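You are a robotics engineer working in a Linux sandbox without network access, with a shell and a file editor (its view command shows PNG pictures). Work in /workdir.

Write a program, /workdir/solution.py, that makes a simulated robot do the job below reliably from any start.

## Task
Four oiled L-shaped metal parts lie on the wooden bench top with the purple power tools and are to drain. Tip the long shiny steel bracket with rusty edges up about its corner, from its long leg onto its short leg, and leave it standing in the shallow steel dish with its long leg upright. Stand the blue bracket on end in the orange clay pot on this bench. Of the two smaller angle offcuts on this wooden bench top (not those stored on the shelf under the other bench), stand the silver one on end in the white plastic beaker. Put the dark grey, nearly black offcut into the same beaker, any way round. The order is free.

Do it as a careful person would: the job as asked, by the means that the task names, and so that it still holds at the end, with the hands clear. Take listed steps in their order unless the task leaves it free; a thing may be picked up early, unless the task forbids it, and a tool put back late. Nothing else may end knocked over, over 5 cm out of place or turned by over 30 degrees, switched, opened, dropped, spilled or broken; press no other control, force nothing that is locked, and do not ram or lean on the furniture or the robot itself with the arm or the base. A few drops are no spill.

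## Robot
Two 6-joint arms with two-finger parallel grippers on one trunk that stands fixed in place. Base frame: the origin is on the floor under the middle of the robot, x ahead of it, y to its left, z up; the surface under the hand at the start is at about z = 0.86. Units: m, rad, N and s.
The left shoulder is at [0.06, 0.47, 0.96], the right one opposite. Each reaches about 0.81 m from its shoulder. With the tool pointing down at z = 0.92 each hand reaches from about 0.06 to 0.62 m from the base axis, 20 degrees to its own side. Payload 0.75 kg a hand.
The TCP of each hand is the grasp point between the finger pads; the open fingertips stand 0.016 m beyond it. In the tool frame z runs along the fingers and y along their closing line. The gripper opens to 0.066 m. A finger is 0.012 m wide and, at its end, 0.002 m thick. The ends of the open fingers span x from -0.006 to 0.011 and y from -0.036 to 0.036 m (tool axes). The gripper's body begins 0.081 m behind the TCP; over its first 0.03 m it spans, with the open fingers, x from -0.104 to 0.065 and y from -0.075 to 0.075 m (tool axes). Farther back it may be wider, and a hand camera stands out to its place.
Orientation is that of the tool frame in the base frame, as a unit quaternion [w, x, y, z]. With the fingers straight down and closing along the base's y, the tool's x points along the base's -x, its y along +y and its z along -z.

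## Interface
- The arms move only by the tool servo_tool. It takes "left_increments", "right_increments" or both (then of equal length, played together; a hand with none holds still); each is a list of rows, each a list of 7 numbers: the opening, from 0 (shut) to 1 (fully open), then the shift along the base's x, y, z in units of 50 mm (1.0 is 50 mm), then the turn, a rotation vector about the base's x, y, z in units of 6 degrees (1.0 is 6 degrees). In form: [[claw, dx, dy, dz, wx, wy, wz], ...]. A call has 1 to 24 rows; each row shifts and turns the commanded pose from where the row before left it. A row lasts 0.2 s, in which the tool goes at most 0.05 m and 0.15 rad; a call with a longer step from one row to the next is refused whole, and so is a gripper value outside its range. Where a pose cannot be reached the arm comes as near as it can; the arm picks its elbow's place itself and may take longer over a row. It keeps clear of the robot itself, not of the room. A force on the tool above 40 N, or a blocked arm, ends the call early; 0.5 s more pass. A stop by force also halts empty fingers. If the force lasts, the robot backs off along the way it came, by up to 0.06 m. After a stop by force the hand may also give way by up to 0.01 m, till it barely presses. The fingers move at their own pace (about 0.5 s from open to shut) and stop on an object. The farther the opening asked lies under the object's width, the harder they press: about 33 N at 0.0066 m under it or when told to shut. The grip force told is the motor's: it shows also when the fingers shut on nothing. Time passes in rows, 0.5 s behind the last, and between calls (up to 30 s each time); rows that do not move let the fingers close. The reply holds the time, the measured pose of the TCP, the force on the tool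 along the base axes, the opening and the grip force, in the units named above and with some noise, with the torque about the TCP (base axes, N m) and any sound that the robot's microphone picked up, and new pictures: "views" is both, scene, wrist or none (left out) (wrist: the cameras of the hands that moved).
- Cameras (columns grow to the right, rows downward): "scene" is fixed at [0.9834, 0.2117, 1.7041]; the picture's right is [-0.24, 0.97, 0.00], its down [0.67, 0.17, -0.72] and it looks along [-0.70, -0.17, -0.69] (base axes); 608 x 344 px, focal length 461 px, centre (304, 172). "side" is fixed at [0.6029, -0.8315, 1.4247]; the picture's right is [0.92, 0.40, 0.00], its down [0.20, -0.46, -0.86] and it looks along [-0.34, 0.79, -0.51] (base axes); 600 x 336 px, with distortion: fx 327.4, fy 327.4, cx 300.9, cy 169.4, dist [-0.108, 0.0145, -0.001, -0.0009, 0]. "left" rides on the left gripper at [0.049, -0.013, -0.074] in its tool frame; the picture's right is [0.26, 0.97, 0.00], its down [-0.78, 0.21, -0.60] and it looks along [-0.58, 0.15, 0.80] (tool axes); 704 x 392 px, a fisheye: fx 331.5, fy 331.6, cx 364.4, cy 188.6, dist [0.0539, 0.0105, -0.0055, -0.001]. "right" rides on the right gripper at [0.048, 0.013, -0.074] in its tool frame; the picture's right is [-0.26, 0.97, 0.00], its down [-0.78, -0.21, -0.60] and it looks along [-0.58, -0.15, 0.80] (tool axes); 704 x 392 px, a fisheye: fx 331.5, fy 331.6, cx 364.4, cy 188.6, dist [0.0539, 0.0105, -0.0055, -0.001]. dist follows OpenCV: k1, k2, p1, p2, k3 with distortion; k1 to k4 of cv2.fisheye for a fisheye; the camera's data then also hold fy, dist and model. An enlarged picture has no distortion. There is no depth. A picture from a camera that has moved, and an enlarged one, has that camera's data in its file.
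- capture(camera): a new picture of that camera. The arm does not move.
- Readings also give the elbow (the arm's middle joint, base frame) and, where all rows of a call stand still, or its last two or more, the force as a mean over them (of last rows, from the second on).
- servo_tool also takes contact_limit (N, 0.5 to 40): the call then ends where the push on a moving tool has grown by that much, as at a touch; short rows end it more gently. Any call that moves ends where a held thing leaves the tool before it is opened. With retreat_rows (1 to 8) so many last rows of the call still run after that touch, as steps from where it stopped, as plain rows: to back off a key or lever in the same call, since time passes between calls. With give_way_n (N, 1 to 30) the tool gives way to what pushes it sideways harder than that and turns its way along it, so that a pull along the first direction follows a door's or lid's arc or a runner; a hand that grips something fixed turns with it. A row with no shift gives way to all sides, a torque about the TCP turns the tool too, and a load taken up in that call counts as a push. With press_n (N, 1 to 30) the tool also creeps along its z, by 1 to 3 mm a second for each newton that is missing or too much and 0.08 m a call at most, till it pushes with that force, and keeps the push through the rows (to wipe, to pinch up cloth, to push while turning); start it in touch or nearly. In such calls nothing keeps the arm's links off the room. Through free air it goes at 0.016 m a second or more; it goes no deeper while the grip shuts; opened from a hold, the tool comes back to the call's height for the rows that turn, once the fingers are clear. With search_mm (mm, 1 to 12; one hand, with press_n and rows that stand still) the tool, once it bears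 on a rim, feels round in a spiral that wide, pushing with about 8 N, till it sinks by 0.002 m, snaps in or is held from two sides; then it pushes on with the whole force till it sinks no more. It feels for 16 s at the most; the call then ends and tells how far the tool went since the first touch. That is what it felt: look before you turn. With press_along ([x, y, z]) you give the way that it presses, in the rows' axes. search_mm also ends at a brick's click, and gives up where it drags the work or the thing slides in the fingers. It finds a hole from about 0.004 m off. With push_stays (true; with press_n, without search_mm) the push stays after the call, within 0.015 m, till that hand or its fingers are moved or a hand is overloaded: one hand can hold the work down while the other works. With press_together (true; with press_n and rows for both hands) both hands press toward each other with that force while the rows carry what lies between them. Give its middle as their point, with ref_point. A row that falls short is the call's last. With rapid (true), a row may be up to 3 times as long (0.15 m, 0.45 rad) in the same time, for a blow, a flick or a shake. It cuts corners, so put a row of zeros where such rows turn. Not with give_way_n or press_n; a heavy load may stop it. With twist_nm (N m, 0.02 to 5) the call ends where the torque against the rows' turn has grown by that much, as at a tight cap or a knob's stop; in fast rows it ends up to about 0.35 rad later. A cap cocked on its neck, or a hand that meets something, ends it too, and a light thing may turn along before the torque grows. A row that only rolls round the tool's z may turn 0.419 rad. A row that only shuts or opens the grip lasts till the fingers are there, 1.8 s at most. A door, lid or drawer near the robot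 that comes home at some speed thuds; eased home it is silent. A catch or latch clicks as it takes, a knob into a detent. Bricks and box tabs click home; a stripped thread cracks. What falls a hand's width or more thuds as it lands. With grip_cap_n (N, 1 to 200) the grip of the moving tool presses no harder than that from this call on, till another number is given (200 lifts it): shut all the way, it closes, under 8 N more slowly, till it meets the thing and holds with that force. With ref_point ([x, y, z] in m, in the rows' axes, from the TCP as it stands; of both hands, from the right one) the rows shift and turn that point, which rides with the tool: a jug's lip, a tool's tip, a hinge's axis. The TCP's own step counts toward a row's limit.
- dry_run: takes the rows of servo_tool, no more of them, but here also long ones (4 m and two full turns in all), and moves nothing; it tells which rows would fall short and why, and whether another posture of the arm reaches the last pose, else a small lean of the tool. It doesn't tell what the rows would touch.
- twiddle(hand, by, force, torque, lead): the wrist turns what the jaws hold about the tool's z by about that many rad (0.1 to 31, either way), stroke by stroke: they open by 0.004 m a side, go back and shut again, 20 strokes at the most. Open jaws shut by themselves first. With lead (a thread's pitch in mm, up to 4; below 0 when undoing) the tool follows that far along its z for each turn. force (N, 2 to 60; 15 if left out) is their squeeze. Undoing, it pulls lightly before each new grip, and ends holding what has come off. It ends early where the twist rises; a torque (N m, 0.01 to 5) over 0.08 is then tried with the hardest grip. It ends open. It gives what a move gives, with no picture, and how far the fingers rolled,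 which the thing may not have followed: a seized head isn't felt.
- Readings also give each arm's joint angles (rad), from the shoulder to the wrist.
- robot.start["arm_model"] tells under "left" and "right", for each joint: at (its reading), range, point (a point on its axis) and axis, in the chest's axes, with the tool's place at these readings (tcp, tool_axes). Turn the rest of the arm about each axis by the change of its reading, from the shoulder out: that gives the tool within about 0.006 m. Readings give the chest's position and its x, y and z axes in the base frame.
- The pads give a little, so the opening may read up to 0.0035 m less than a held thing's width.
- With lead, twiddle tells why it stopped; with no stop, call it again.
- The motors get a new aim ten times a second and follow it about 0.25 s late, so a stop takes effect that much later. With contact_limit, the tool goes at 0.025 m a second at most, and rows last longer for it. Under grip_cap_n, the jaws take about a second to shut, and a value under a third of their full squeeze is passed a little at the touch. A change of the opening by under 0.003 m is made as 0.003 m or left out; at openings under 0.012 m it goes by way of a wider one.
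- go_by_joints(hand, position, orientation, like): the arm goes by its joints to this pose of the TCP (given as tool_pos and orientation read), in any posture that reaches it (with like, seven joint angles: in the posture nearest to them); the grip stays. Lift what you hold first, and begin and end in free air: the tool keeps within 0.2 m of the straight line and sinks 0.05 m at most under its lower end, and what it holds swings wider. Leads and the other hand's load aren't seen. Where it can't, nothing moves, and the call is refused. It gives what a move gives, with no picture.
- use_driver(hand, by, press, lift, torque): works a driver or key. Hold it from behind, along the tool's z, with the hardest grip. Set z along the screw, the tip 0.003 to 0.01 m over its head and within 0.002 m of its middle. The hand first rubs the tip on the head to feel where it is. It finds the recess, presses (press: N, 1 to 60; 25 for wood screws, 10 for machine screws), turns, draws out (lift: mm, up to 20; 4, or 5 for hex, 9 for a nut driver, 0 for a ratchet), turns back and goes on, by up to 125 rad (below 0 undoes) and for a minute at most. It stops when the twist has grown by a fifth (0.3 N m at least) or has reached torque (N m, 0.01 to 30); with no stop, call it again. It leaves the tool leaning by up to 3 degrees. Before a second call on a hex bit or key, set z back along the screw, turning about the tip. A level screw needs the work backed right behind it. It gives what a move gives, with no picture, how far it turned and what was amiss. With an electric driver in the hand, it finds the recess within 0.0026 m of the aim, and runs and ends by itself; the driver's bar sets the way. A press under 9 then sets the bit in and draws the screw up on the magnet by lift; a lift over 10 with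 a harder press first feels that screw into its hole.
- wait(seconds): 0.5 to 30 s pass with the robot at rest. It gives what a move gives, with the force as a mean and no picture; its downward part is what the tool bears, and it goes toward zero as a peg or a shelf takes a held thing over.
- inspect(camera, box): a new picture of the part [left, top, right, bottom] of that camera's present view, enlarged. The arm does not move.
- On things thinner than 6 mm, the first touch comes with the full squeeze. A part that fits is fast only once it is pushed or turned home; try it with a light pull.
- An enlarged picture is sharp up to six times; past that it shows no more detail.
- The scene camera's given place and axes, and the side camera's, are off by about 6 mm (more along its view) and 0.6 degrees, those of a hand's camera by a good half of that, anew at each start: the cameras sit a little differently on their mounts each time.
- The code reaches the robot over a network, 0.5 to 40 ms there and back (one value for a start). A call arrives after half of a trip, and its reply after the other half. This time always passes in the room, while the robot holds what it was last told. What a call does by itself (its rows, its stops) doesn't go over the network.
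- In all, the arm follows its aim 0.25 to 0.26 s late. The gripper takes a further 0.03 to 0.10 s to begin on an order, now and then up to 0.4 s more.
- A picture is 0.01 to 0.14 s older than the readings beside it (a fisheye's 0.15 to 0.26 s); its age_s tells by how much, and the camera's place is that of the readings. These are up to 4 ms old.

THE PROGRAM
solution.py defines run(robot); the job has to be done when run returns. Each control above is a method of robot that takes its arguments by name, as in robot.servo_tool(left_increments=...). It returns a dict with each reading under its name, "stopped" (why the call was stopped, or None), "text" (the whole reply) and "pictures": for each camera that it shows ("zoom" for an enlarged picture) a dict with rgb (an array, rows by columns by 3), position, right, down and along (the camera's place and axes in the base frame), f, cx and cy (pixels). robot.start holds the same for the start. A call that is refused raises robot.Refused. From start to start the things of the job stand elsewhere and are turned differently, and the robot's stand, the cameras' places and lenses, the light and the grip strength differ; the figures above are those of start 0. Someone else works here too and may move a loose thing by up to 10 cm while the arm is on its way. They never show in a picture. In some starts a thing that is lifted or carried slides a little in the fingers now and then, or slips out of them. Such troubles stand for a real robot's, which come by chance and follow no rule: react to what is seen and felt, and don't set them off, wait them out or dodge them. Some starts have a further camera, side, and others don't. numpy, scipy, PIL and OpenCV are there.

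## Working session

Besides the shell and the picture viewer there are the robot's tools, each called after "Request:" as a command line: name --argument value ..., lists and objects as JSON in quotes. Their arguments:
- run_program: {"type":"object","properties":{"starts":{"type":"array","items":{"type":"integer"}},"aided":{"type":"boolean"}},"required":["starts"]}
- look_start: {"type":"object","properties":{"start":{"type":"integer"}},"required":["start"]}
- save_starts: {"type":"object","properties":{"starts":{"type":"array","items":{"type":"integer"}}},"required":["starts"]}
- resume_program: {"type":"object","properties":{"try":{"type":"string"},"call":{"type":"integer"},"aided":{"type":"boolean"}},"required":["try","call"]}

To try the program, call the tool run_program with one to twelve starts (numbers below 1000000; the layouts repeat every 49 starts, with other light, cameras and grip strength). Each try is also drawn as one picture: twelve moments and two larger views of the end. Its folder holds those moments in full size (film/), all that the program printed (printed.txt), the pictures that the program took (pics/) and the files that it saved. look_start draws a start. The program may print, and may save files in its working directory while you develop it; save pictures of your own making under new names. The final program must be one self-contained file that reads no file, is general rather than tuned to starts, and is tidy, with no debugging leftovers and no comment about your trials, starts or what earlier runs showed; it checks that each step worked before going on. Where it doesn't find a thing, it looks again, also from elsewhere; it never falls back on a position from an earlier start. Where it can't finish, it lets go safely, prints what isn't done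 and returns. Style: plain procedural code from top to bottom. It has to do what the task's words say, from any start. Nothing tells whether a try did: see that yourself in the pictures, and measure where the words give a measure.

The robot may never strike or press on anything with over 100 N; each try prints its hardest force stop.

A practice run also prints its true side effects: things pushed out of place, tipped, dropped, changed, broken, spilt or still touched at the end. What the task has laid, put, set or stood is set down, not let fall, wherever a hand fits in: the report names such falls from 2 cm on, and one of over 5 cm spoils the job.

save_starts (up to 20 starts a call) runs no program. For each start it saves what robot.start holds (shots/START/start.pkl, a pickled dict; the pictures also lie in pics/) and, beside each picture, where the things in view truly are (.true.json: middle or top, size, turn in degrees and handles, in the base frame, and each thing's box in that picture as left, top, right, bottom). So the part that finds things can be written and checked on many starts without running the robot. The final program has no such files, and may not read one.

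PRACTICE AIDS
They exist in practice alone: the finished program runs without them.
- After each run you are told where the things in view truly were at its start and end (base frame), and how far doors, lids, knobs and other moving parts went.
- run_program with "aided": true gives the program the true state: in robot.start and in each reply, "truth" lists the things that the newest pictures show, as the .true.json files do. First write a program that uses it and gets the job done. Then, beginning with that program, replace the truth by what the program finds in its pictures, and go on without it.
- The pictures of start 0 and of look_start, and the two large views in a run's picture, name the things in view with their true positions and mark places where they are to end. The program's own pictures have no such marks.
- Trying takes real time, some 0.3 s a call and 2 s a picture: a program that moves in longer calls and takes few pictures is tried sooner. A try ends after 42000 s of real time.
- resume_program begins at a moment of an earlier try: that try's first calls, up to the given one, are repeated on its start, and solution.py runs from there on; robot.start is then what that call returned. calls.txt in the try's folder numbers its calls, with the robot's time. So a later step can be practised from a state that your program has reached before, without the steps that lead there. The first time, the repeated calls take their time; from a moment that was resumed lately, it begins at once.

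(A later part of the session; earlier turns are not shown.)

```bash
cd /workdir; ls; wc -l src/*.py; cat dev/build.sh; cat src/1_base.py
```

```text
dev
pics
runs
shots
solution.py
src
start0
  269 src/1_base.py
   92 src/2_world.py
  403 src/3_sight.py
  341 src/4_plan.py
  309 src/5_move.py
  204 src/6_task.py
 1618 total
#!/bin/sh
cd /workdir; cat src/[0-9]_*.py > dev/sol.py
"""Stand four L-shaped metal parts in a dish, a clay pot and a beaker.

The things are found by matching their shapes to the pictures. One Kalman filter holds their
poses together with the errors of the cameras and of the arms, so each look also calibrates
the arm that took it. Grips, placings and paths are chosen by reach and clearance, and each
step is checked by sight and by the finger readings before the next one begins.
"""
from types import SimpleNamespace as Record

import cv2
import numpy as np
from numpy.linalg import inv, norm
from scipy.sparse.csgraph import dijkstra
from scipy.spatial.transform import Rotation

DEG = np.pi / 180
UP = np.array([0.0, 0.0, 1.0])
BENCH_Z = 0.86

# ---------------------------------------------------------------- the things

# Leg A, leg B, width, thickness. A part's frame lies in the middle of its outer corner,
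# with x along leg A, z along leg B and y along the corner.
PARTS = {
    "steel": (0.160, 0.050, 0.040, 0.005),
    "blue": (0.110, 0.045, 0.040, 0.005),
    "silver": (0.030, 0.030, 0.160, 0.003),
    "dark": (0.030, 0.030, 0.160, 0.003),
}
BRACKETS = ("steel", "blue")
# Outer profile as (radius, height), wall thickness, and the height at which a part stands.
CUPS = {
    "dish": Record(profile=[(0.035, 0.0), (0.054, 0.031)], wall=0.002, seat=0.005),
    "pot": Record(profile=[(0.033, 0.0), (0.046, 0.070), (0.050, 0.071), (0.051, 0.093)],
                  wall=0.006, seat=0.020),
    "beaker": Record(profile=[(0.048, 0.0), (0.057, 0.140)], wall=0.002, seat=0.005),
}
GOAL = {"steel": "dish", "blue": "pot", "silver": "beaker", "dark": "beaker"}
COLOUR = {"steel": "steel", "blue": "blue", "silver": "grey", "dark": "dark",
          "dish": "grey", "pot": "clay", "beaker": "grey", "bench": "purple"}
TITLE = {"steel": "the steel bracket", "blue": "the blue bracket", "silver": "the silver offcut",
         "dark": "the dark offcut", "dish": "the steel dish", "pot": "the clay pot",
         "beaker": "the beaker", "bench": "the bench with the purple tools"}

# The bench's own outfit, which is located in the pictures by its purple tools. Each block is
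# (middle, half size, turn in degrees, rounding), from the point under the drill's chuck.
BARRELS = [((0.100, -0.036, 0.176), (0.068, 0.024, 0.024), -20, 0.004),   # drill
           ((0.059, -0.209, 0.176), (0.044, 0.024, 0.024), -10, 0.004)]   # heat gun
BATTEN = ((0.000, 0.156, 0.020), (0.035, 0.130, 0.020), 0, 0.0)
OUTFIT = [BATTEN] + BARRELS + [
    ((0.000, 0.156, 0.050), (0.000, 0.120, 0.010), 0, 0.005),      # the batten's screws
    ((0.014, -0.005, 0.176), (0.018, 0.000, 0.000), -20, 0.020),   # chuck
    ((-0.040, 0.015, 0.176), (0.022, 0.000, 0.000), -20, 0.003),   # bit
    ((-0.049, -0.190, 0.176), (0.015, 0.005, 0.005), -10, 0.006),  # nozzle
    ((-0.008, -0.197, 0.176), (0.011, 0.011, 0.011), -10, 0.014),
    ((0.124, -0.221, 0.176), (0.008, 0.020, 0.020), -10, 0.013),   # back of the heat gun
    ((0.122, -0.044, 0.108), (0.012, 0.000, 0.040), -20, 0.018),   # handles
    ((0.065, -0.210, 0.108), (0.016, 0.000, 0.040), -10, 0.018),
    ((0.120, -0.043, 0.034), (0.044, 0.029, 0.030), -20, 0.004),   # feet
    ((0.065, -0.209, 0.034), (0.044, 0.029, 0.030), -10, 0.004),
    ((0.095, -0.561, 0.170), (0.080, 0.005, 0.012), 5, 0.026),     # glue gun
    ((0.120, -0.560, 0.075), (0.045, 0.030, 0.075), 5, 0.004),
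    ((0.000, 0.566, 0.018), (0.036, 0.056, 0.018), 0, 0.0),        # sponge
    ((-0.008, 0.756, 0.013), (0.043, 0.085, 0.013), 0, 0.0),       # trimmer guard
    ((0.240, 0.450, 0.030), (0.150, 0.330, 0.030), 0, 0.0),        # battery packs
]
FREE_TOP = ((-0.315, -0.60), (0.06, 0.80))   # the corners of the bare part of the top

# ---------------------------------------------------------------- the robot

HANDS = ("left", "right")
SHOULDER = {"left": np.array([0.06, 0.47, 0.96]), "right": np.array([0.06, -0.47, 0.96])}
SIGN = {"left": np.array([-1.0, 1, 1, -1, 1, -1]), "right": np.ones(6)}
UPPER_ARM, FOREARM, WRIST, ELBOW_SKEW = 0.30585, 0.300, 0.1998, 0.19595
JOINT_LOW = np.array([-2.00, -1.70, 0.50, -2.90, 0.22, -2.93])
JOINT_HIGH = np.array([2.00, 1.15, 2.90, 2.90, 2.10, 2.93])
FULL_OPENING = 0.066
FINGERTIP = np.array([0.003, 0.0, 0.0165])
# Cross-sections of a finger: z, x from and to, y from and to (beyond half the opening).
FINGER = np.array([(0.0165, -0.0025, 0.0085, 0.0000, 0.0012),
                   (-0.0420, -0.0235, 0.0295, 0.0045, 0.0250),
                   (-0.0750, -0.0200, 0.0240, 0.0060, 0.0260)])
GRIPPER = [
    ((-0.008, 0.0, -0.0865), (0.030, 0.076, 0.0125), 0, 0.0),     # rail
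    ((0.044, 0.0, -0.080), (0.024, 0.028, 0.012), 0, 0.0),        # camera
    ((-0.071, 0.0, -0.118), (0.041, 0.023, 0.021), 0, 0.0),       # bracket opposite
    ((0.000, 0.0, -0.157), (0.032, 0.032, 0.058), 0, 0.0),        # motor and wrist
]
STAND = [
    ((-0.02, 0.0, 0.80), (0.18, 0.58, 0.035), 0, 0.0),
    ((-0.17, 0.0, 1.25), (0.0, 0.0, 0.45), 0, 0.035),
    ((0.06, 0.47, 0.88), (0.0, 0.0, 0.03), 0, 0.075),
    ((0.06, -0.47, 0.88), (0.0, 0.0, 0.03), 0, 0.075),
]


# ---------------------------------------------------------------- geometry

def pose(rotation=np.eye(3), position=(0.0, 0.0, 0.0)):
    """4x4 poses from rotations and positions; like most of what follows, it takes stacks."""
    rotation, position = np.asarray(rotation), np.asarray(position, float)
    out = np.zeros(np.broadcast_shapes(rotation.shape[:-2], position.shape[:-1]) + (4, 4))
    out[..., :3, :3], out[..., :3, 3], out[..., 3, 3] = rotation, position, 1
    return out


def turn(axis, angle):
    angle = np.asarray(angle, float)
    j, k = (axis + 1) % 3, (axis + 2) % 3
    out = np.zeros(angle.shape + (3, 3))
    out[..., axis, axis] = 1
    out[..., j, j] = out[..., k, k] = np.cos(angle)
    out[..., k, j], out[..., j, k] = np.sin(angle), -np.sin(angle)
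    return out


def rotation_of(vector):
    vector = np.asarray(vector, float)
    return Rotation.from_rotvec(vector.reshape(-1, 3)).as_matrix().reshape(vector.shape + (3,))


def vector_of(rotation):
    flat = rotation[..., :3, :3].reshape(-1, 3, 3)
    return Rotation.from_matrix(flat).as_rotvec().reshape(rotation.shape[:-2] + (3,))


def twist(six, about=np.zeros(3)):
    """The motion of a shift (first three numbers) and a turn about a point (last three)."""
    rotation = rotation_of(six[..., 3:])
    return pose(rotation, six[..., :3] + about - rotation @ about)


def apply(frame, points):
    points = np.asarray(points, float)
    if points.ndim == 1:
        return frame[..., :3, :3] @ points + frame[..., :3, 3]
    return points @ np.swapaxes(frame[..., :3, :3], -1, -2) + frame[..., None, :3, 3]


def raised(frame, height):
    return pose(position=np.multiply.outer(height, UP)) @ frame


def unit(vectors):
    return vectors / (norm(vectors, axis=-1, keepdims=True) + 1e-12)


def ramp(value, zero, one):
    return np.clip((value - zero) / (one - zero), 0, 1)


def grid(*axes):
    return np.stack(np.meshgrid(*axes, indexing="ij"), -1).reshape(-1, len(axes))


def tool_pose(point, heading, lean, anchor=FINGERTIP):
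    """The tool with its anchor at a point, its camera facing the heading, leaning back."""
    rotation = turn(2, heading) @ turn(1, np.pi - np.asarray(lean))
    return pose(rotation, point - (rotation @ np.asarray(anchor)[..., None])[..., 0])


def forward(hand, joints):
    """The tool's pose and the elbow's place for joint angles."""
    q = joints * SIGN[hand]
    waist = turn(2, q[..., 0])
    elbow = SHOULDER[hand] + UPPER_ARM * (waist @ turn(1, q[..., 1] + ELBOW_SKEW))[..., 2]
    forearm = waist @ turn(1, q[..., 1] + q[..., 2])
    tool = forearm @ turn(2, q[..., 3]) @ turn(1, q[..., 4]) @ turn(2, q[..., 5])
    return pose(tool, elbow + FOREARM * forearm[..., 2] + WRIST * tool[..., 2]), elbow


def inverse(hand, tool):
    """Joint angles with the elbow up; out of reach, the elbow comes out straight."""
    wrist = tool[..., :3, 3] - WRIST * tool[..., :3, 2] - SHOULDER[hand]
    waist = np.arctan2(wrist[..., 1], wrist[..., 0])
    cosine = ((wrist ** 2).sum(-1) - UPPER_ARM ** 2 - FOREARM ** 2) / (2 * UPPER_ARM * FOREARM)
    bend = np.arccos(np.clip(cosine, -1, 1))
    lift = (np.arctan2(norm(wrist[..., :2], axis=-1), wrist[..., 2])
            - np.arctan2(FOREARM * np.sin(bend), UPPER_ARM + FOREARM * np.cos(bend)))
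    m = np.swapaxes(turn(2, waist) @ turn(1, lift + bend), -1, -2) @ tool[..., :3, :3]
    return SIGN[hand] * np.stack([
        waist, lift - ELBOW_SKEW, bend + ELBOW_SKEW, np.arctan2(m[..., 1, 2], m[..., 0, 2]),
        np.arccos(np.clip(m[..., 2, 2], -1, 1)), np.arctan2(m[..., 2, 1], -m[..., 2, 0])], -1)


# ---------------------------------------------------------------- solids

def blocks(table, frame=np.eye(4)):
    """Rounded boxes as (pose, half size, rounding)."""
    return [(frame @ pose(turn(2, yaw * DEG), middle), np.array(half), rounding)
            for middle, half, yaw, rounding in table]


def part_blocks(name, frame=np.eye(4)):
    a, b, width, t = PARTS[name]
    return blocks([((a / 2, 0, t / 2), (a / 2, width / 2, t / 2), 0, 0.0),
                   ((t / 2, 0, b / 2), (t / 2, width / 2, b / 2), 0, 0.0)], frame)


def block_points(solids, step):
    """Points that fill the cores of rounded boxes."""
    return np.vstack([apply(frame, grid(*[np.linspace(-h, h, int(np.ceil(2 * h / step)) + 1)
                                          for h in half])) for frame, half, _ in solids])


def middle_of(name):
    return np.array([PARTS[name][0] / 2, 0, PARTS[name][1] / 2]) if name in PARTS else np.zeros(3)


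def finger_section(z):
    return np.stack([np.interp(-z, -FINGER[:, 0], FINGER[:, k]) for k in range(1, 5)], -1)


def arm_blocks(hand, tool, elbow, opening):
    solids = blocks(GRIPPER, tool)
    for z in np.arange(0.0115, -0.075, -0.01):
        x0, x1, y0, y1 = finger_section(z - 0.002)
        solids += blocks([(((x0 + x1) / 2, side * (opening + y0 + y1) / 2, z),
                           ((x1 - x0) / 2, (y1 - y0) / 2, 0.005), 0, 0.0) for side in (-1, 1)], tool)
    for start, end in ((SHOULDER[hand], elbow), (elbow, apply(tool, (0, 0, -WRIST)))):
        along = unit(end - start)
        across = unit(np.cross(along, (0.01, 1, 0)))
        frame = pose(np.array([along, across, np.cross(along, across)]).T, (start + end) / 2)
        solids.append((frame, np.array([norm(end - start) / 2, 0, 0]), 0.04))
    return solids


def block_distance(solids, points):
    best = np.full(points.shape[:-1], 1.0)
    for frame, half, rounding in solids:
        d = np.abs((points - frame[:3, 3]) @ frame[:3, :3]) - half
        out = np.maximum(d, 0)
        inside = np.minimum(np.maximum(np.maximum(d[..., 0], d[..., 1]), d[..., 2]), 0)
        best = np.minimum(best, np.sqrt(np.einsum("...i,...i", out, out)) + inside - rounding)
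    return best


def wall_distance(name, frame, points):
    cup, local = CUPS[name], (points - frame[:3, 3]) @ frame[:3, :3]
    foot, rim = np.array(cup.profile[0]), np.array(cup.profile[-1])
    offset = np.stack([np.hypot(local[..., 0], local[..., 1]) + cup.wall / 2, local[..., 2]], -1) - foot
    share = np.clip(offset @ (rim - foot) / ((rim - foot) ** 2).sum(), 0, 1)
    return norm(offset - share[..., None] * (rim - foot), axis=-1) - cup.wall / 2


def behind_blocks(solids, eye, points, margin):
    """Which points are hidden from the eye by the boxes, grown by a margin."""
    frames = np.array([frame for frame, _, _ in solids])
    half = np.array([half + rounding + margin for _, half, rounding in solids])[:, None]
    start = (points - frames[:, None, :3, 3]) @ frames[:, :3, :3]
    ray = (eye - points) @ frames[:, :3, :3] + 1e-12
    a, b = (-half - start) / ray, (half - start) / ray
    enter, leave = np.minimum(a, b).max(-1), np.maximum(a, b).min(-1)
    return ((enter < leave) & (leave > 0) & (enter < 0.9)).any(0)


def behind_wall(name, eye, points):
    """Which points are hidden by a cup's wall; all is given in the cup's frame."""
    (r0, _), (r1, height) = CUPS[name].profile[0], CUPS[name].profile[-1]
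    ray, slope = eye - points, (r1 - r0) / height
    radius = r0 - 0.001 + slope * points[:, 2]
    a = (ray[:, :2] ** 2).sum(1) - (slope * ray[:, 2]) ** 2
    b = (points[:, :2] * ray[:, :2]).sum(1) - radius * slope * ray[:, 2]
    square = b * b - a * ((points[:, :2] ** 2).sum(1) - radius ** 2)
    t = (np.outer([-1, 1], np.sqrt(np.maximum(square, 0))) - b) / a
    z = points[:, 2] + t * ray[:, 2]
    return ((square > 0) & (t * norm(ray, axis=1) > 0.004) & (t < 1) & (z > 0) & (z < height)).any(0)
```

```bash
cd /workdir; cat src/2_world.py src/3_sight.py
```

```text
# ---------------------------------------------------------------- what is known

# Each unknown is six numbers: joint errors, or a shift and a turn, with these spreads.
SPREAD = {"scene": [0.007] * 3 + [0.6 * DEG] * 3, "side": [0.007] * 3 + [0.6 * DEG] * 3}
for _hand in HANDS:
    SPREAD[_hand + " joints"] = list(np.array([0.6, 0.6, 0.6, 2.5, 2.5, 2.5]) * DEG)
    SPREAD[_hand + " base"] = [0.005] * 3 + [0.1 * DEG] * 3
    SPREAD[_hand + " drift"] = [0.002] * 3 + [0.35 * DEG] * 3
    SPREAD[_hand] = [0.005] * 3 + [0.35 * DEG] * 3
SPREAD.update({name: [0.0] * 6 for name in COLOUR})
SLOT = {name: slice(6 * k, 6 * k + 6) for k, name in enumerate(SPREAD)}
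LYING = [0.012, 0.012, 0.0003, 0.2 * DEG, 0.2 * DEG, 8 * DEG]
SQUARE = [0.015, 0.015, 0.0003, 0.05 * DEG, 0.05 * DEG, 1 * DEG]
LOOSE = [0.006, 0.006, 0.004, 5 * DEG, 5 * DEG, 5 * DEG]


def new_world(robot):
    spread = np.concatenate(list(SPREAD.values()))
    w = Record(robot=robot, reply=robot.start, x=np.zeros(len(spread)), cov=np.diag(spread ** 2),
               things={}, arms={}, fixed={}, random=np.random.default_rng(0))
    for hand in HANDS:
        w.arms[hand] = Record(aim=read_joints(w, hand), slack=np.zeros(6), opening=FULL_OPENING)
    for camera in ("scene", "side"):
        if camera in robot.start["pictures"]:
            w.fixed[camera] = robot.start["pictures"][camera]
    return w


def read_joints(w, hand):
    return inverse(hand, read_tool(w, hand))


def read_tool(w, hand):
    rotation = Rotation.from_quat(np.roll(w.reply[hand + "_orientation"], -1)).as_matrix()
    return pose(rotation, w.reply[hand + "_tool_pos"])


def tool_at(w, hand, joints=None, x=None):
    """Where the tool truly is at these joint readings (by default, the present ones)."""
    joints = read_joints(w, hand) if joints is None else joints
    x = w.x if x is None else x
    return (twist(x[..., SLOT[hand + " base"]], SHOULDER[hand])
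            @ forward(hand, joints + x[..., SLOT[hand + " joints"]])[0]
            @ twist(x[..., SLOT[hand + " drift"]]))


def joints_for(w, hand, tool):
    """The joint readings at which the tool truly has this pose."""
    base, drift = twist(w.x[SLOT[hand + " base"]], SHOULDER[hand]), twist(w.x[SLOT[hand + " drift"]])
    return inverse(hand, inv(base) @ tool @ inv(drift)) - w.x[SLOT[hand + " joints"]]


def set_thing(w, name, frame, spread, hand=None):
    """Note a thing's pose in the room, or in the tool's frame of the hand that holds it."""
    about = FINGERTIP if hand else apply(frame, middle_of(name))
    w.things[name] = Record(frame=frame, about=about, hand=hand)
    w.x[SLOT[name]] = w.cov[SLOT[name]] = w.cov[:, SLOT[name]] = 0
    loosen(w, name, spread)


def loosen(w, name, spread):
    w.cov[SLOT[name], SLOT[name]] += np.diag(np.square(spread))


def where(w, name, x=None):
    x = w.x if x is None else x
    if name in HANDS:
        return tool_at(w, name, x=x)
    thing = w.things[name]
    frame = twist(x[..., SLOT[name]], thing.about) @ thing.frame
    return tool_at(w, thing.hand, x=x) @ frame if thing.hand else frame


def grip_on(w, name):
    """The tool's pose in the frame of the part that it holds."""
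    return inv(where(w, name)) @ where(w, w.things[name].hand)


def fade_drift(w, hand, travel):
    """The part of an arm's error that depends on its posture is forgotten as it moves."""
    slot, keep = SLOT[hand + " drift"], np.exp(-travel / 0.5)
    w.x[slot] *= keep
    w.cov[slot] *= keep
    w.cov[:, slot] *= keep
    loosen(w, hand + " drift", np.array(SPREAD[hand + " drift"]) * np.sqrt(1 - keep ** 2))


def arm_solids(w, hand):
    return arm_blocks(hand, where(w, hand), forward(hand, read_joints(w, hand))[1],
                      w.reply[hand + "_width"])


# ---------------------------------------------------------------- pictures

def new_view(w, camera, picture):
    """A picture with its camera's data and, for each colour, how well each pixel has it."""
    image = cv2.GaussianBlur(picture["rgb"].astype(np.float32), (0, 0), 0.7)
    logs = np.log(image + 8)
    red, yellow, light = logs[..., 0] - logs[..., 1], logs[..., 1] - logs[..., 2], logs.mean(-1)
    wood = (red > 0.12) & (red < 0.45) & (yellow > 0.28) & (yellow < 0.7) & (light > 4.2)
    light = light - (np.median(light[wood]) if wood.sum() > 500 else 5.0)
    plain = ramp(red, -0.25, -0.13) * ramp(yellow, -0.2, -0.1)
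    colours = {
        "grey": plain * ramp(red + yellow, 0.42, 0.2) * ramp(light, -0.8, -0.45),
        "dark": plain * ramp(red + yellow, 0.65, 0.4) * ramp(light, -0.15, -0.45),
        "blue": ramp(red, -0.06, -0.18) * ramp(yellow, -0.05, -0.15),
        "clay": ramp(red, 0.35, 0.55) * ramp(yellow, 0.0, 0.15),
        "purple": ramp(red, 0.1, 0.25) * ramp(yellow, -0.08, -0.2),
        "pale": ramp(light, 0.08, 0.28) * ramp(yellow, 0.12, 0.22),
    }
    colours["steel"] = np.maximum(colours["grey"], colours["clay"])
    axes = Rotation.from_matrix(np.array([picture[k] for k in ("right", "down", "along")]).T)
    frame = pose(axes.as_matrix(), picture["position"])
    if camera in HANDS:
        frame = inv(read_tool(w, camera)) @ frame
    return Record(camera=camera, picture=picture, image=image, colours=colours, frame=frame,
                  frozen=None, arms=None)


def camera_at(w, view, x=None):
    if view.frozen is not None:
        return view.frozen
    x = w.x if x is None else x
    frame = twist(x[..., SLOT[view.camera]], view.frame[:3, 3]) @ view.frame
    return tool_at(w, view.camera, x=x) @ frame if view.camera in HANDS else frame


def project(picture, points):
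    """The pixels of points that are given in the camera's frame."""
    radius, depth = np.hypot(points[..., 0], points[..., 1]) + 1e-12, points[..., 2]
    angle, k = np.arctan2(radius, depth), picture.get("dist")
    if picture.get("model") == "fisheye":
        reach = angle * np.polyval([k[3], k[2], k[1], k[0], 1], angle ** 2)
    else:
        reach = np.tan(np.minimum(angle, 1.2))
        if k is not None:
            reach = reach * np.polyval([k[4], k[1], k[0], 1], reach ** 2)
    flat = points[..., :2] * np.where(angle < 1.3, reach / radius, 1e3 / radius)[..., None]
    focal = (picture["f"], picture.get("fy", picture["f"]))
    return flat * focal + (picture["cx"] - 0.5, picture["cy"] - 0.5)


def in_picture(picture, pixels, border=4):
    size = np.array(picture["rgb"].shape[1::-1])
    return ((pixels > border) & (pixels < size - 1 - border)).all(-1)


def sample(image, pixels):
    return cv2.remap(image, pixels.astype(np.float32), None, cv2.INTER_LINEAR)


def hidden(w, view, points, but=None):
    """Which points the robot, the bench's outfit or the known things hide in a view."""
    eye = camera_at(w, view)[:3, 3]
    if view.arms is None:
        view.arms = [solid for hand in HANDS for solid in arm_solids(w, hand)]
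    out = behind_blocks(view.arms, eye, points, 0.0015 if view.camera in HANDS else 0.004)
    for name in w.things:
        frame = where(w, name)
        if name == but:
            continue
        if name in CUPS:
            out |= behind_wall(name, apply(inv(frame), eye), apply(inv(frame), points))
        elif name in PARTS:
            out |= behind_blocks(part_blocks(name, frame), eye, points, 0.001)
        else:
            out |= behind_blocks(blocks(OUTFIT, frame), eye, points, 0.001)
    return out


# ---------------------------------------------------------------- outlines

def prism_edges(front, back, step):
    """Points on the edges of a prism: place, direction, and for the two faces that meet
    there the outward normal and the direction into the face."""
    rows, count = [], len(front)
    cap = unit(np.cross(front, np.roll(front, -1, 0)).sum(0))
    cap *= np.sign(cap @ (front[0] - back[0]))
    spin = np.sign(np.cross(front, np.roll(front, -1, 0)).sum(0) @ cap)
    along, deep = unit(np.roll(front, -1, 0) - front), unit(back - front)
    sides = spin * unit(np.cross(deep, along))
    for i in range(count):
        j = (i + 1) % count
        inward = spin * np.cross(cap, along[i])
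        for start, end, faces in (
                (front[i], back[i], (sides[i], along[i], sides[i - 1], -along[i - 1])),
                (front[i], front[j], (sides[i], deep[i], cap, inward)),
                (back[i], back[j], (sides[i], -deep[i], -cap, inward))):
            n = max(1, round(norm(end - start) / step))
            rows += [(start + (end - start) * (k + 0.5) / n, (end - start) / n, *faces) for k in range(n)]
    return np.array(rows)


def part_edges(name):
    a, b, width, t = PARTS[name]
    profile = np.array([(0, 0, 0), (a, 0, 0), (a, 0, t), (t, 0, t), (t, 0, b), (0, 0, b)])
    return prism_edges(profile - (0, width / 2, 0), profile + (0, width / 2, 0), 0.003)


def finger_edges(opening):
    edges = []
    for side in (-1, 1):
        ends = []
        for z in (FINGERTIP[2], -0.02):
            x0, x1, y0, y1 = finger_section(z)
            ends.append(np.array([(x, side * (opening / 2 + y), z)
                                  for x, y in ((x0, y0), (x1, y0), (x1, y1), (x0, y1))]))
        edges.append(prism_edges(*ends, 0.0015))
    edges = np.vstack(edges)
    return edges[edges[:, 0, 2] > -0.015]


def barrel_edges():
    circle = np.roll(turn(2, np.arange(16) * np.pi / 8)[..., 0], 1, axis=1)
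    return np.vstack([prism_edges(apply(frame, front * circle - (half[0], 0, 0)),
                                  apply(frame, 0.028 * circle + (half[0], 0, 0)), 0.006)
                      for (frame, half, _), front in zip(blocks(BARRELS), (0.025, 0.028))])


def batten_edges():
    middle, half, _, _ = BATTEN
    top = middle + np.array([(-1, -1, 1), (1, -1, 1), (1, 1, 1), (-1, 1, 1)]) * half
    return prism_edges(top, top - 1e-4 * UP, 0.005)


EDGES = {name: part_edges(name) for name in PARTS}
EDGES.update(purple=barrel_edges(), pale=batten_edges())


def prism_outline(edges, eye):
    """The edge points between a face that the eye sees and one that it doesn't."""
    first, second = (((eye - edges[:, 0]) * edges[:, k]).sum(1) > 0 for k in (2, 4))
    inward = np.where(first[:, None], edges[:, 3], edges[:, 5])
    return np.stack([edges[:, 0], edges[:, 1], inward], 1)[first != second]


def cup_outline(name, eye, step=0.004):
    """The rim, the sides and the near half of the foot."""
    def ring(radius, z, angles, inward):
        out = turn(2, angles)[..., 0]
        return np.stack([radius * out + z * UP, step * np.cross(UP, out), inward * UP - out], 1)

    profile, facing = CUPS[name].profile, np.arctan2(eye[1], eye[0])
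    rows = [ring(*profile[-1], np.arange(0, 2 * np.pi, step / profile[-1][0]), 0)]
    for (r0, z0), (r1, z1) in zip(profile, profile[1:]):
        slope = (r1 - r0) / (z1 - z0)
        cosine = (r0 + slope * (eye[2] - z0)) / norm(eye[:2])
        if abs(cosine) >= 1 or name == "dish" or z1 - z0 < step:
            continue
        half = np.arccos(cosine)
        if z0 == 0:
            rows.append(ring(r0, 0, facing + np.arange(-half, half, step / r0), 1))
        for out in turn(2, [facing - half, facing + half])[..., 0]:
            rows.append([((r0 + slope * (z - z0)) * out + z * UP, step * (slope * out + UP), -out)
                         for z in np.arange(z0 + step, z1 - step / 2, step)])
    return np.vstack(rows)


def outline(w, view, name, colour):
    """The outline that a thing (or a hand's fingertips) should show in a view: pixels,
    outward normals, weights, and how the pixels move with each unknown."""
    steps = w.x + 1e-5 * np.vstack([np.zeros(len(w.x)), np.eye(len(w.x))])
    relative = inv(camera_at(w, view, steps)) @ where(w, name, steps)
    frame, eye = relative[0], inv(relative[0])[:3, 3]
    if name in HANDS:
        rows = prism_outline(finger_edges(w.reply[name + "_width"]), eye)
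    elif name in CUPS:
        rows = cup_outline(name, eye)
    elif name == "bench":
        rows = prism_outline(EDGES[colour], eye)
        if colour == "pale":
            rows = rows[~behind_blocks(blocks(OUTFIT[1:]), eye, rows[:, 0], 0.0)]
    else:
        rows = prism_outline(EDGES[name], eye)
        rows = rows[~behind_blocks(part_blocks(name), eye, rows[:, 0], -0.0002)]
    if name not in HANDS:
        rows = rows[~hidden(w, view, apply(where(w, name), rows[:, 0]), name)]
    rows = rows[in_picture(view.picture, project(view.picture, apply(frame, rows[:, 0])))]
    if len(rows) < 3:
        return None
    points = rows[:, 0]
    pixels = project(view.picture, apply(frame, points))
    slope = np.stack([project(view.picture, apply(frame, points + 1e-5 * e)) - pixels
                      for e in np.eye(3)], -1) / 1e-5
    tangent, inward = (np.einsum("nij,nj->ni", slope, rows[:, k]) for k in (1, 2))
    normals = unit(tangent)[:, ::-1] * (1, -1)
    normals *= -np.sign((normals * inward).sum(1))[:, None]
    change = (inv(frame) @ relative[1:] - np.eye(4)) / 1e-5
    about = middle_of(name)
    motion = np.vstack([(change[:, :3, 3] + change[:, :3, :3] @ about).T,
                        change[:, 2, 1], change[:, 0, 2], change[:, 1, 0]])
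    flow = np.concatenate([slope, np.cross((points - about)[:, None], slope)], -1)
    return Record(view=view, name=name, pixels=pixels, normals=normals, flow=flow, motion=motion,
                  weight=np.minimum(norm(tangent, axis=1) / 4, 1), length=norm(rows[:, 1], axis=1),
                  colour=view.colours[colour])


def outlines(w, views, names):
    kinds = [(name, COLOUR.get(name, "dark")) for name in names] + [("bench", "pale")] * ("bench" in names)
    found = [outline(w, view, name, colour) for view in views for name, colour in kinds
             if name not in HANDS or name == view.camera]
    return [line for line in found if line]


def nearest_edges(line, radius):
    """For each outline point, how far along its normal the best edge lies, and how good it is."""
    offsets = np.arange(-radius - 3, radius + 3.1, 0.5)
    pixels = line.pixels[:, None] + line.normals[:, None] * offsets[:, None]
    tangent = (line.normals[:, ::-1] * (1, -1))[:, None]
    values = sum(sample(line.view.image, pixels + k * tangent) for k in (-1.5, 0, 1.5)) / 3
    slope = norm(values[:, 2:] - values[:, :-2], axis=2)
    before, here, after = slope[:, 4:-6], slope[:, 5:-5], slope[:, 6:-4]
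    colour = sample(line.colour, pixels)
    colour = (colour[:, :-2] + colour[:, 1:-1] + colour[:, 2:]) / 3
    inside, outside, offsets = colour[:, 1:-9], colour[:, 9:-1], offsets[6:-6]
    quality = here / (here + 12) * (0.15 + inside) * (1 - 0.6 * outside) * (here >= before) * (here > after)
    best = np.arange(len(quality)), (quality * np.exp(-0.5 * (offsets / radius) ** 2)).argmax(1)
    bend = np.minimum(before[best] - 2 * here[best] + after[best], -1e-6)
    return offsets[best[1]] + np.clip(0.25 * (before[best] - after[best]) / bend, -0.5, 0.5), quality[best]


def support(w, views, name):
    """How much of a thing's outline is in sight (m), and what share of it the pictures show."""
    seen = shown = 0.0
    for line in outlines(w, views, [name]):
        offset, quality = nearest_edges(line, 3)
        seen += line.length.sum()
        shown += (line.length * ramp(quality, 0.05, 0.35) * ramp(np.abs(offset), 2.5, 1.0)).sum()
    return seen, shown / max(seen, 1e-6)


# ---------------------------------------------------------------- fitting

def align(w, views, names, mean):
    """Try random errors, ever finer, for those that lay the outlines on their colours."""
    values, vectors = np.linalg.eigh(w.cov)
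    root = vectors * np.sqrt(np.maximum(values, 0))
    best = np.linalg.lstsq(root, w.x - mean, rcond=1e-6)[0]
    for scale in (1.2, 0.6, 0.3, 0.15):
        trials = best + scale * w.random.standard_normal((800, len(best)))
        trials[0] = best
        score, used = np.zeros(len(trials)), np.zeros((len(best), len(best)))
        for line in outlines(w, views, names):
            flow = line.flow[::2] @ (line.motion @ root)
            moved = line.pixels[::2, None] + np.swapaxes(flow @ (trials - best).T, 1, 2)
            gap = np.clip(0.4 * scale * np.sqrt((flow ** 2).sum(-1).mean()), 1.5, 8)
            soft, out = cv2.GaussianBlur(line.colour, (0, 0), gap * 0.7), gap * line.normals[::2, None]
            score += line.weight[::2] @ (sample(soft, moved - out) - sample(soft, moved + out))
            used += np.einsum("nij,nik->jk", flow, flow) / len(flow)
        felt = used @ inv(used + 4 * np.eye(len(best)))
        best = felt @ trials[(score - 0.25 * ((trials @ felt) ** 2).sum(1)).argmax()]
        w.x = mean + root @ best


def refine(w, views, names, mean, radii=(6, 4, 3, 2, 2)):
    """Pull the outlines onto the edges in the pictures. Gives the new covariance."""
    floor = np.diag([0.0004 ** 2] * 3 + [(0.3 * DEG) ** 2] * 3)
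    cov = w.cov
    for radius in radii:
        edges = [(line, *nearest_edges(line, radius)) for line in outlines(w, views, names)]
        start = w.x
        for _ in range(3):
            information, pull = np.zeros_like(w.cov), np.zeros_like(w.x)
            for line, offset, quality in edges:
                slope = np.einsum("ni,nij->nj", line.normals, line.flow)
                miss = offset - slope @ (line.motion @ (w.x - start))
                weight = line.weight * quality * (quality > 0.1) / (1 + (miss / (0.4 * radius)) ** 2) ** 2
                normal = (slope.T * weight) @ slope
                soften = line.motion.T @ inv(np.eye(6) + normal @ floor)
                information += soften @ normal @ line.motion
                pull += soften @ ((slope.T * weight) @ offset + normal @ line.motion @ (start - mean))
            cov = np.linalg.solve(np.eye(len(mean)) + w.cov @ information, w.cov)
            w.x = mean + cov @ pull
    return (cov + cov.T) / 2


def resting_poses(name):
    """The rotations in which a thing can rest on the bench, the usual one first."""
    if name not in PARTS:
        return [np.eye(3)]
    roof = turn(1, np.pi - np.arctan2(PARTS[name][1], PARTS[name][0]))
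    others = [turn(0, np.pi / 2), turn(0, -np.pi / 2), turn(1, -np.pi / 2)]
    return [np.eye(3), roof] + (others if name in BRACKETS else others[:1])


def template(name, rotation):
    """A thing's pose at rest about the origin, points of its colour, and points around it."""
    if name == "bench":
        inside, ring = [], []
        for frame, half, _ in blocks(BARRELS):
            along = np.linspace(0.008 - half[0], half[0] - 0.008, 8)
            inside.append(apply(frame, grid(along, [-0.015, 0.015], [0.0])))
            ring += [apply(frame, grid(along, [-0.042, 0.042], [0.0])),
                     apply(frame, grid([-half[0] - 0.025, half[0] + 0.025], [-0.015, 0, 0.015], [0.0]))]
        return np.eye(4), np.vstack(inside), np.vstack(ring)
    if name in CUPS:
        (r0, _), (r1, height) = CUPS[name].profile[0], CUPS[name].profile[-1]
        circle = turn(2, np.arange(16) * np.pi / 8)[..., 0]
        rim = height * UP
        inside = [0.8 * r0 * circle + 0.01 * UP, (r1 - 0.006) * circle + rim, 0.5 * r1 * circle + rim]
        return np.eye(4), np.vstack(inside), np.vstack([(r1 + 0.01) * circle + rim, (r1 + 0.005) * circle])
    points = block_points(part_blocks(name), 0.01) @ rotation.T
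    frame = pose(rotation, -np.append((points.min(0) + points.max(0))[:2] / 2, points[:, 2].min()))
    solids = part_blocks(name, frame)
    inside = block_points([(f, np.maximum(half - 0.005, 0), 0) for f, half, _ in solids], 0.012)
    ring = grid(np.arange(-0.11, 0.111, 0.01), np.arange(-0.11, 0.111, 0.01), [0.0])
    shadow = np.min([block_distance(solids, ring + z * UP) for z in np.arange(0, 0.05, 0.004)], 0)
    return frame, inside, ring[np.abs(shadow - 0.012) < 0.0055]


def on_bench(w, points, margin):
    local = apply(inv(where(w, "bench")), points)[..., :2]
    return ((local > np.add(FREE_TOP[0], margin)) & (local < np.subtract(FREE_TOP[1], margin))).all(-1)


def likely_poses(w, views, name, rotations, count):
    """Slide a thing's template over the top and give the poses at which its colour fits best."""
    cell, pad = 0.004, 80
    xs, ys = np.arange(0.12, 0.86, cell), np.arange(-0.76, 0.76, cell)
    cells = grid(xs, ys, [BENCH_Z]).reshape(len(xs), len(ys), 3)
    layers = {}

    def layer(level):
        if level not in layers:
            points, total, weights = cells + 0.01 * level * UP, 0, 0.3
            for view in views:
                pixels = project(view.picture, apply(inv(camera_at(w, view)), points))
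                rough = points[1::3, 1::3]
                clear = ~hidden(w, view, rough.reshape(-1, 3), name).reshape(rough.shape[:2])
                weight = cv2.resize(np.float32(clear), pixels.shape[1::-1]) * in_picture(view.picture, pixels)
                total, weights = total + weight * sample(view.colours[COLOUR[name]], pixels), weights + weight
            layers[level] = np.pad((total + 0.1) / weights, pad)
        return layers[level]

    def mean_at(points):
        steps = np.round(points / (cell, cell, 0.01)).astype(int) + (pad, pad, 0)
        return sum(layer(k)[i:i + len(xs), j:j + len(ys)] for i, j, k in steps) / len(steps)

    allowed = on_bench(w, cells, 0.0) if name != "bench" else 1
    peaks = []
    for rotation in rotations:
        frame, inside, ring = template(name, rotation)
        for yaw in np.arange(0, 360, 7.5) * DEG if name in PARTS else [0.0]:
            spin = turn(2, yaw)
            score = np.float32((mean_at(inside @ spin.T) - 0.7 * mean_at(ring @ spin.T)) * allowed)
            tops = np.argwhere((score == cv2.dilate(score, np.ones((9, 9)))) & (score > 0.1))
            peaks += [(score[i, j], pose(spin, cells[i, j]) @ frame)
                      for i, j in sorted(tops, key=lambda top: -score[tuple(top)])[:4]]
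    chosen, corners = [], 0.05 * np.eye(3)
    for _, frame in sorted(peaks, key=lambda peak: -peak[0]):
        if all(np.abs(apply(frame, corners) - apply(other, corners)).max() > 0.025 for other in chosen):
            chosen.append(frame)
        if len(chosen) == count:
            break
    return chosen


def evidence(w, views, name):
    seen, share = support(w, views, name)
    return seen * (share - 0.35)


def search(w, views, name, rotations):
    """Look all over the top for a thing. If it shows better somewhere than where it was
    thought to be, it is noted there. Tells whether that was so."""
    spread = SQUARE if name == "bench" else LYING
    kept = w.x, w.cov, dict(w.things)
    best, winner = max(evidence(w, views, name) * 1.1 + 0.02, 0.04) if name in w.things else 0.04, None
    for frame in likely_poses(w, views, name, rotations, 8 if name in PARTS else 4):
        w.x, w.cov = kept[0].copy(), kept[1].copy()
        set_thing(w, name, frame, spread)
        mean = w.x.copy()
        align(w, views, [name], mean)
        refine(w, views, [name], mean, (4, 3, 2))
        score = evidence(w, views, name)
        if score > best:
            best, winner = score, where(w, name)
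    w.x, w.cov, w.things = kept
    if winner is not None:
        set_thing(w, name, winner, spread)
    return winner is not None


def update(w, views, names):
    """Fit the named things and the cameras to new pictures, and keep the result."""
    mean = w.x.copy()
    align(w, views, names, mean)
    w.cov = refine(w, views, names, mean)
    for name, thing in w.things.items():
        frame = twist(w.x[SLOT[name]], thing.about) @ thing.frame
        w.things[name] = Record(frame=frame, hand=thing.hand,
                                about=thing.about if thing.hand else apply(frame, middle_of(name)))
        w.x[SLOT[name]] = 0
```

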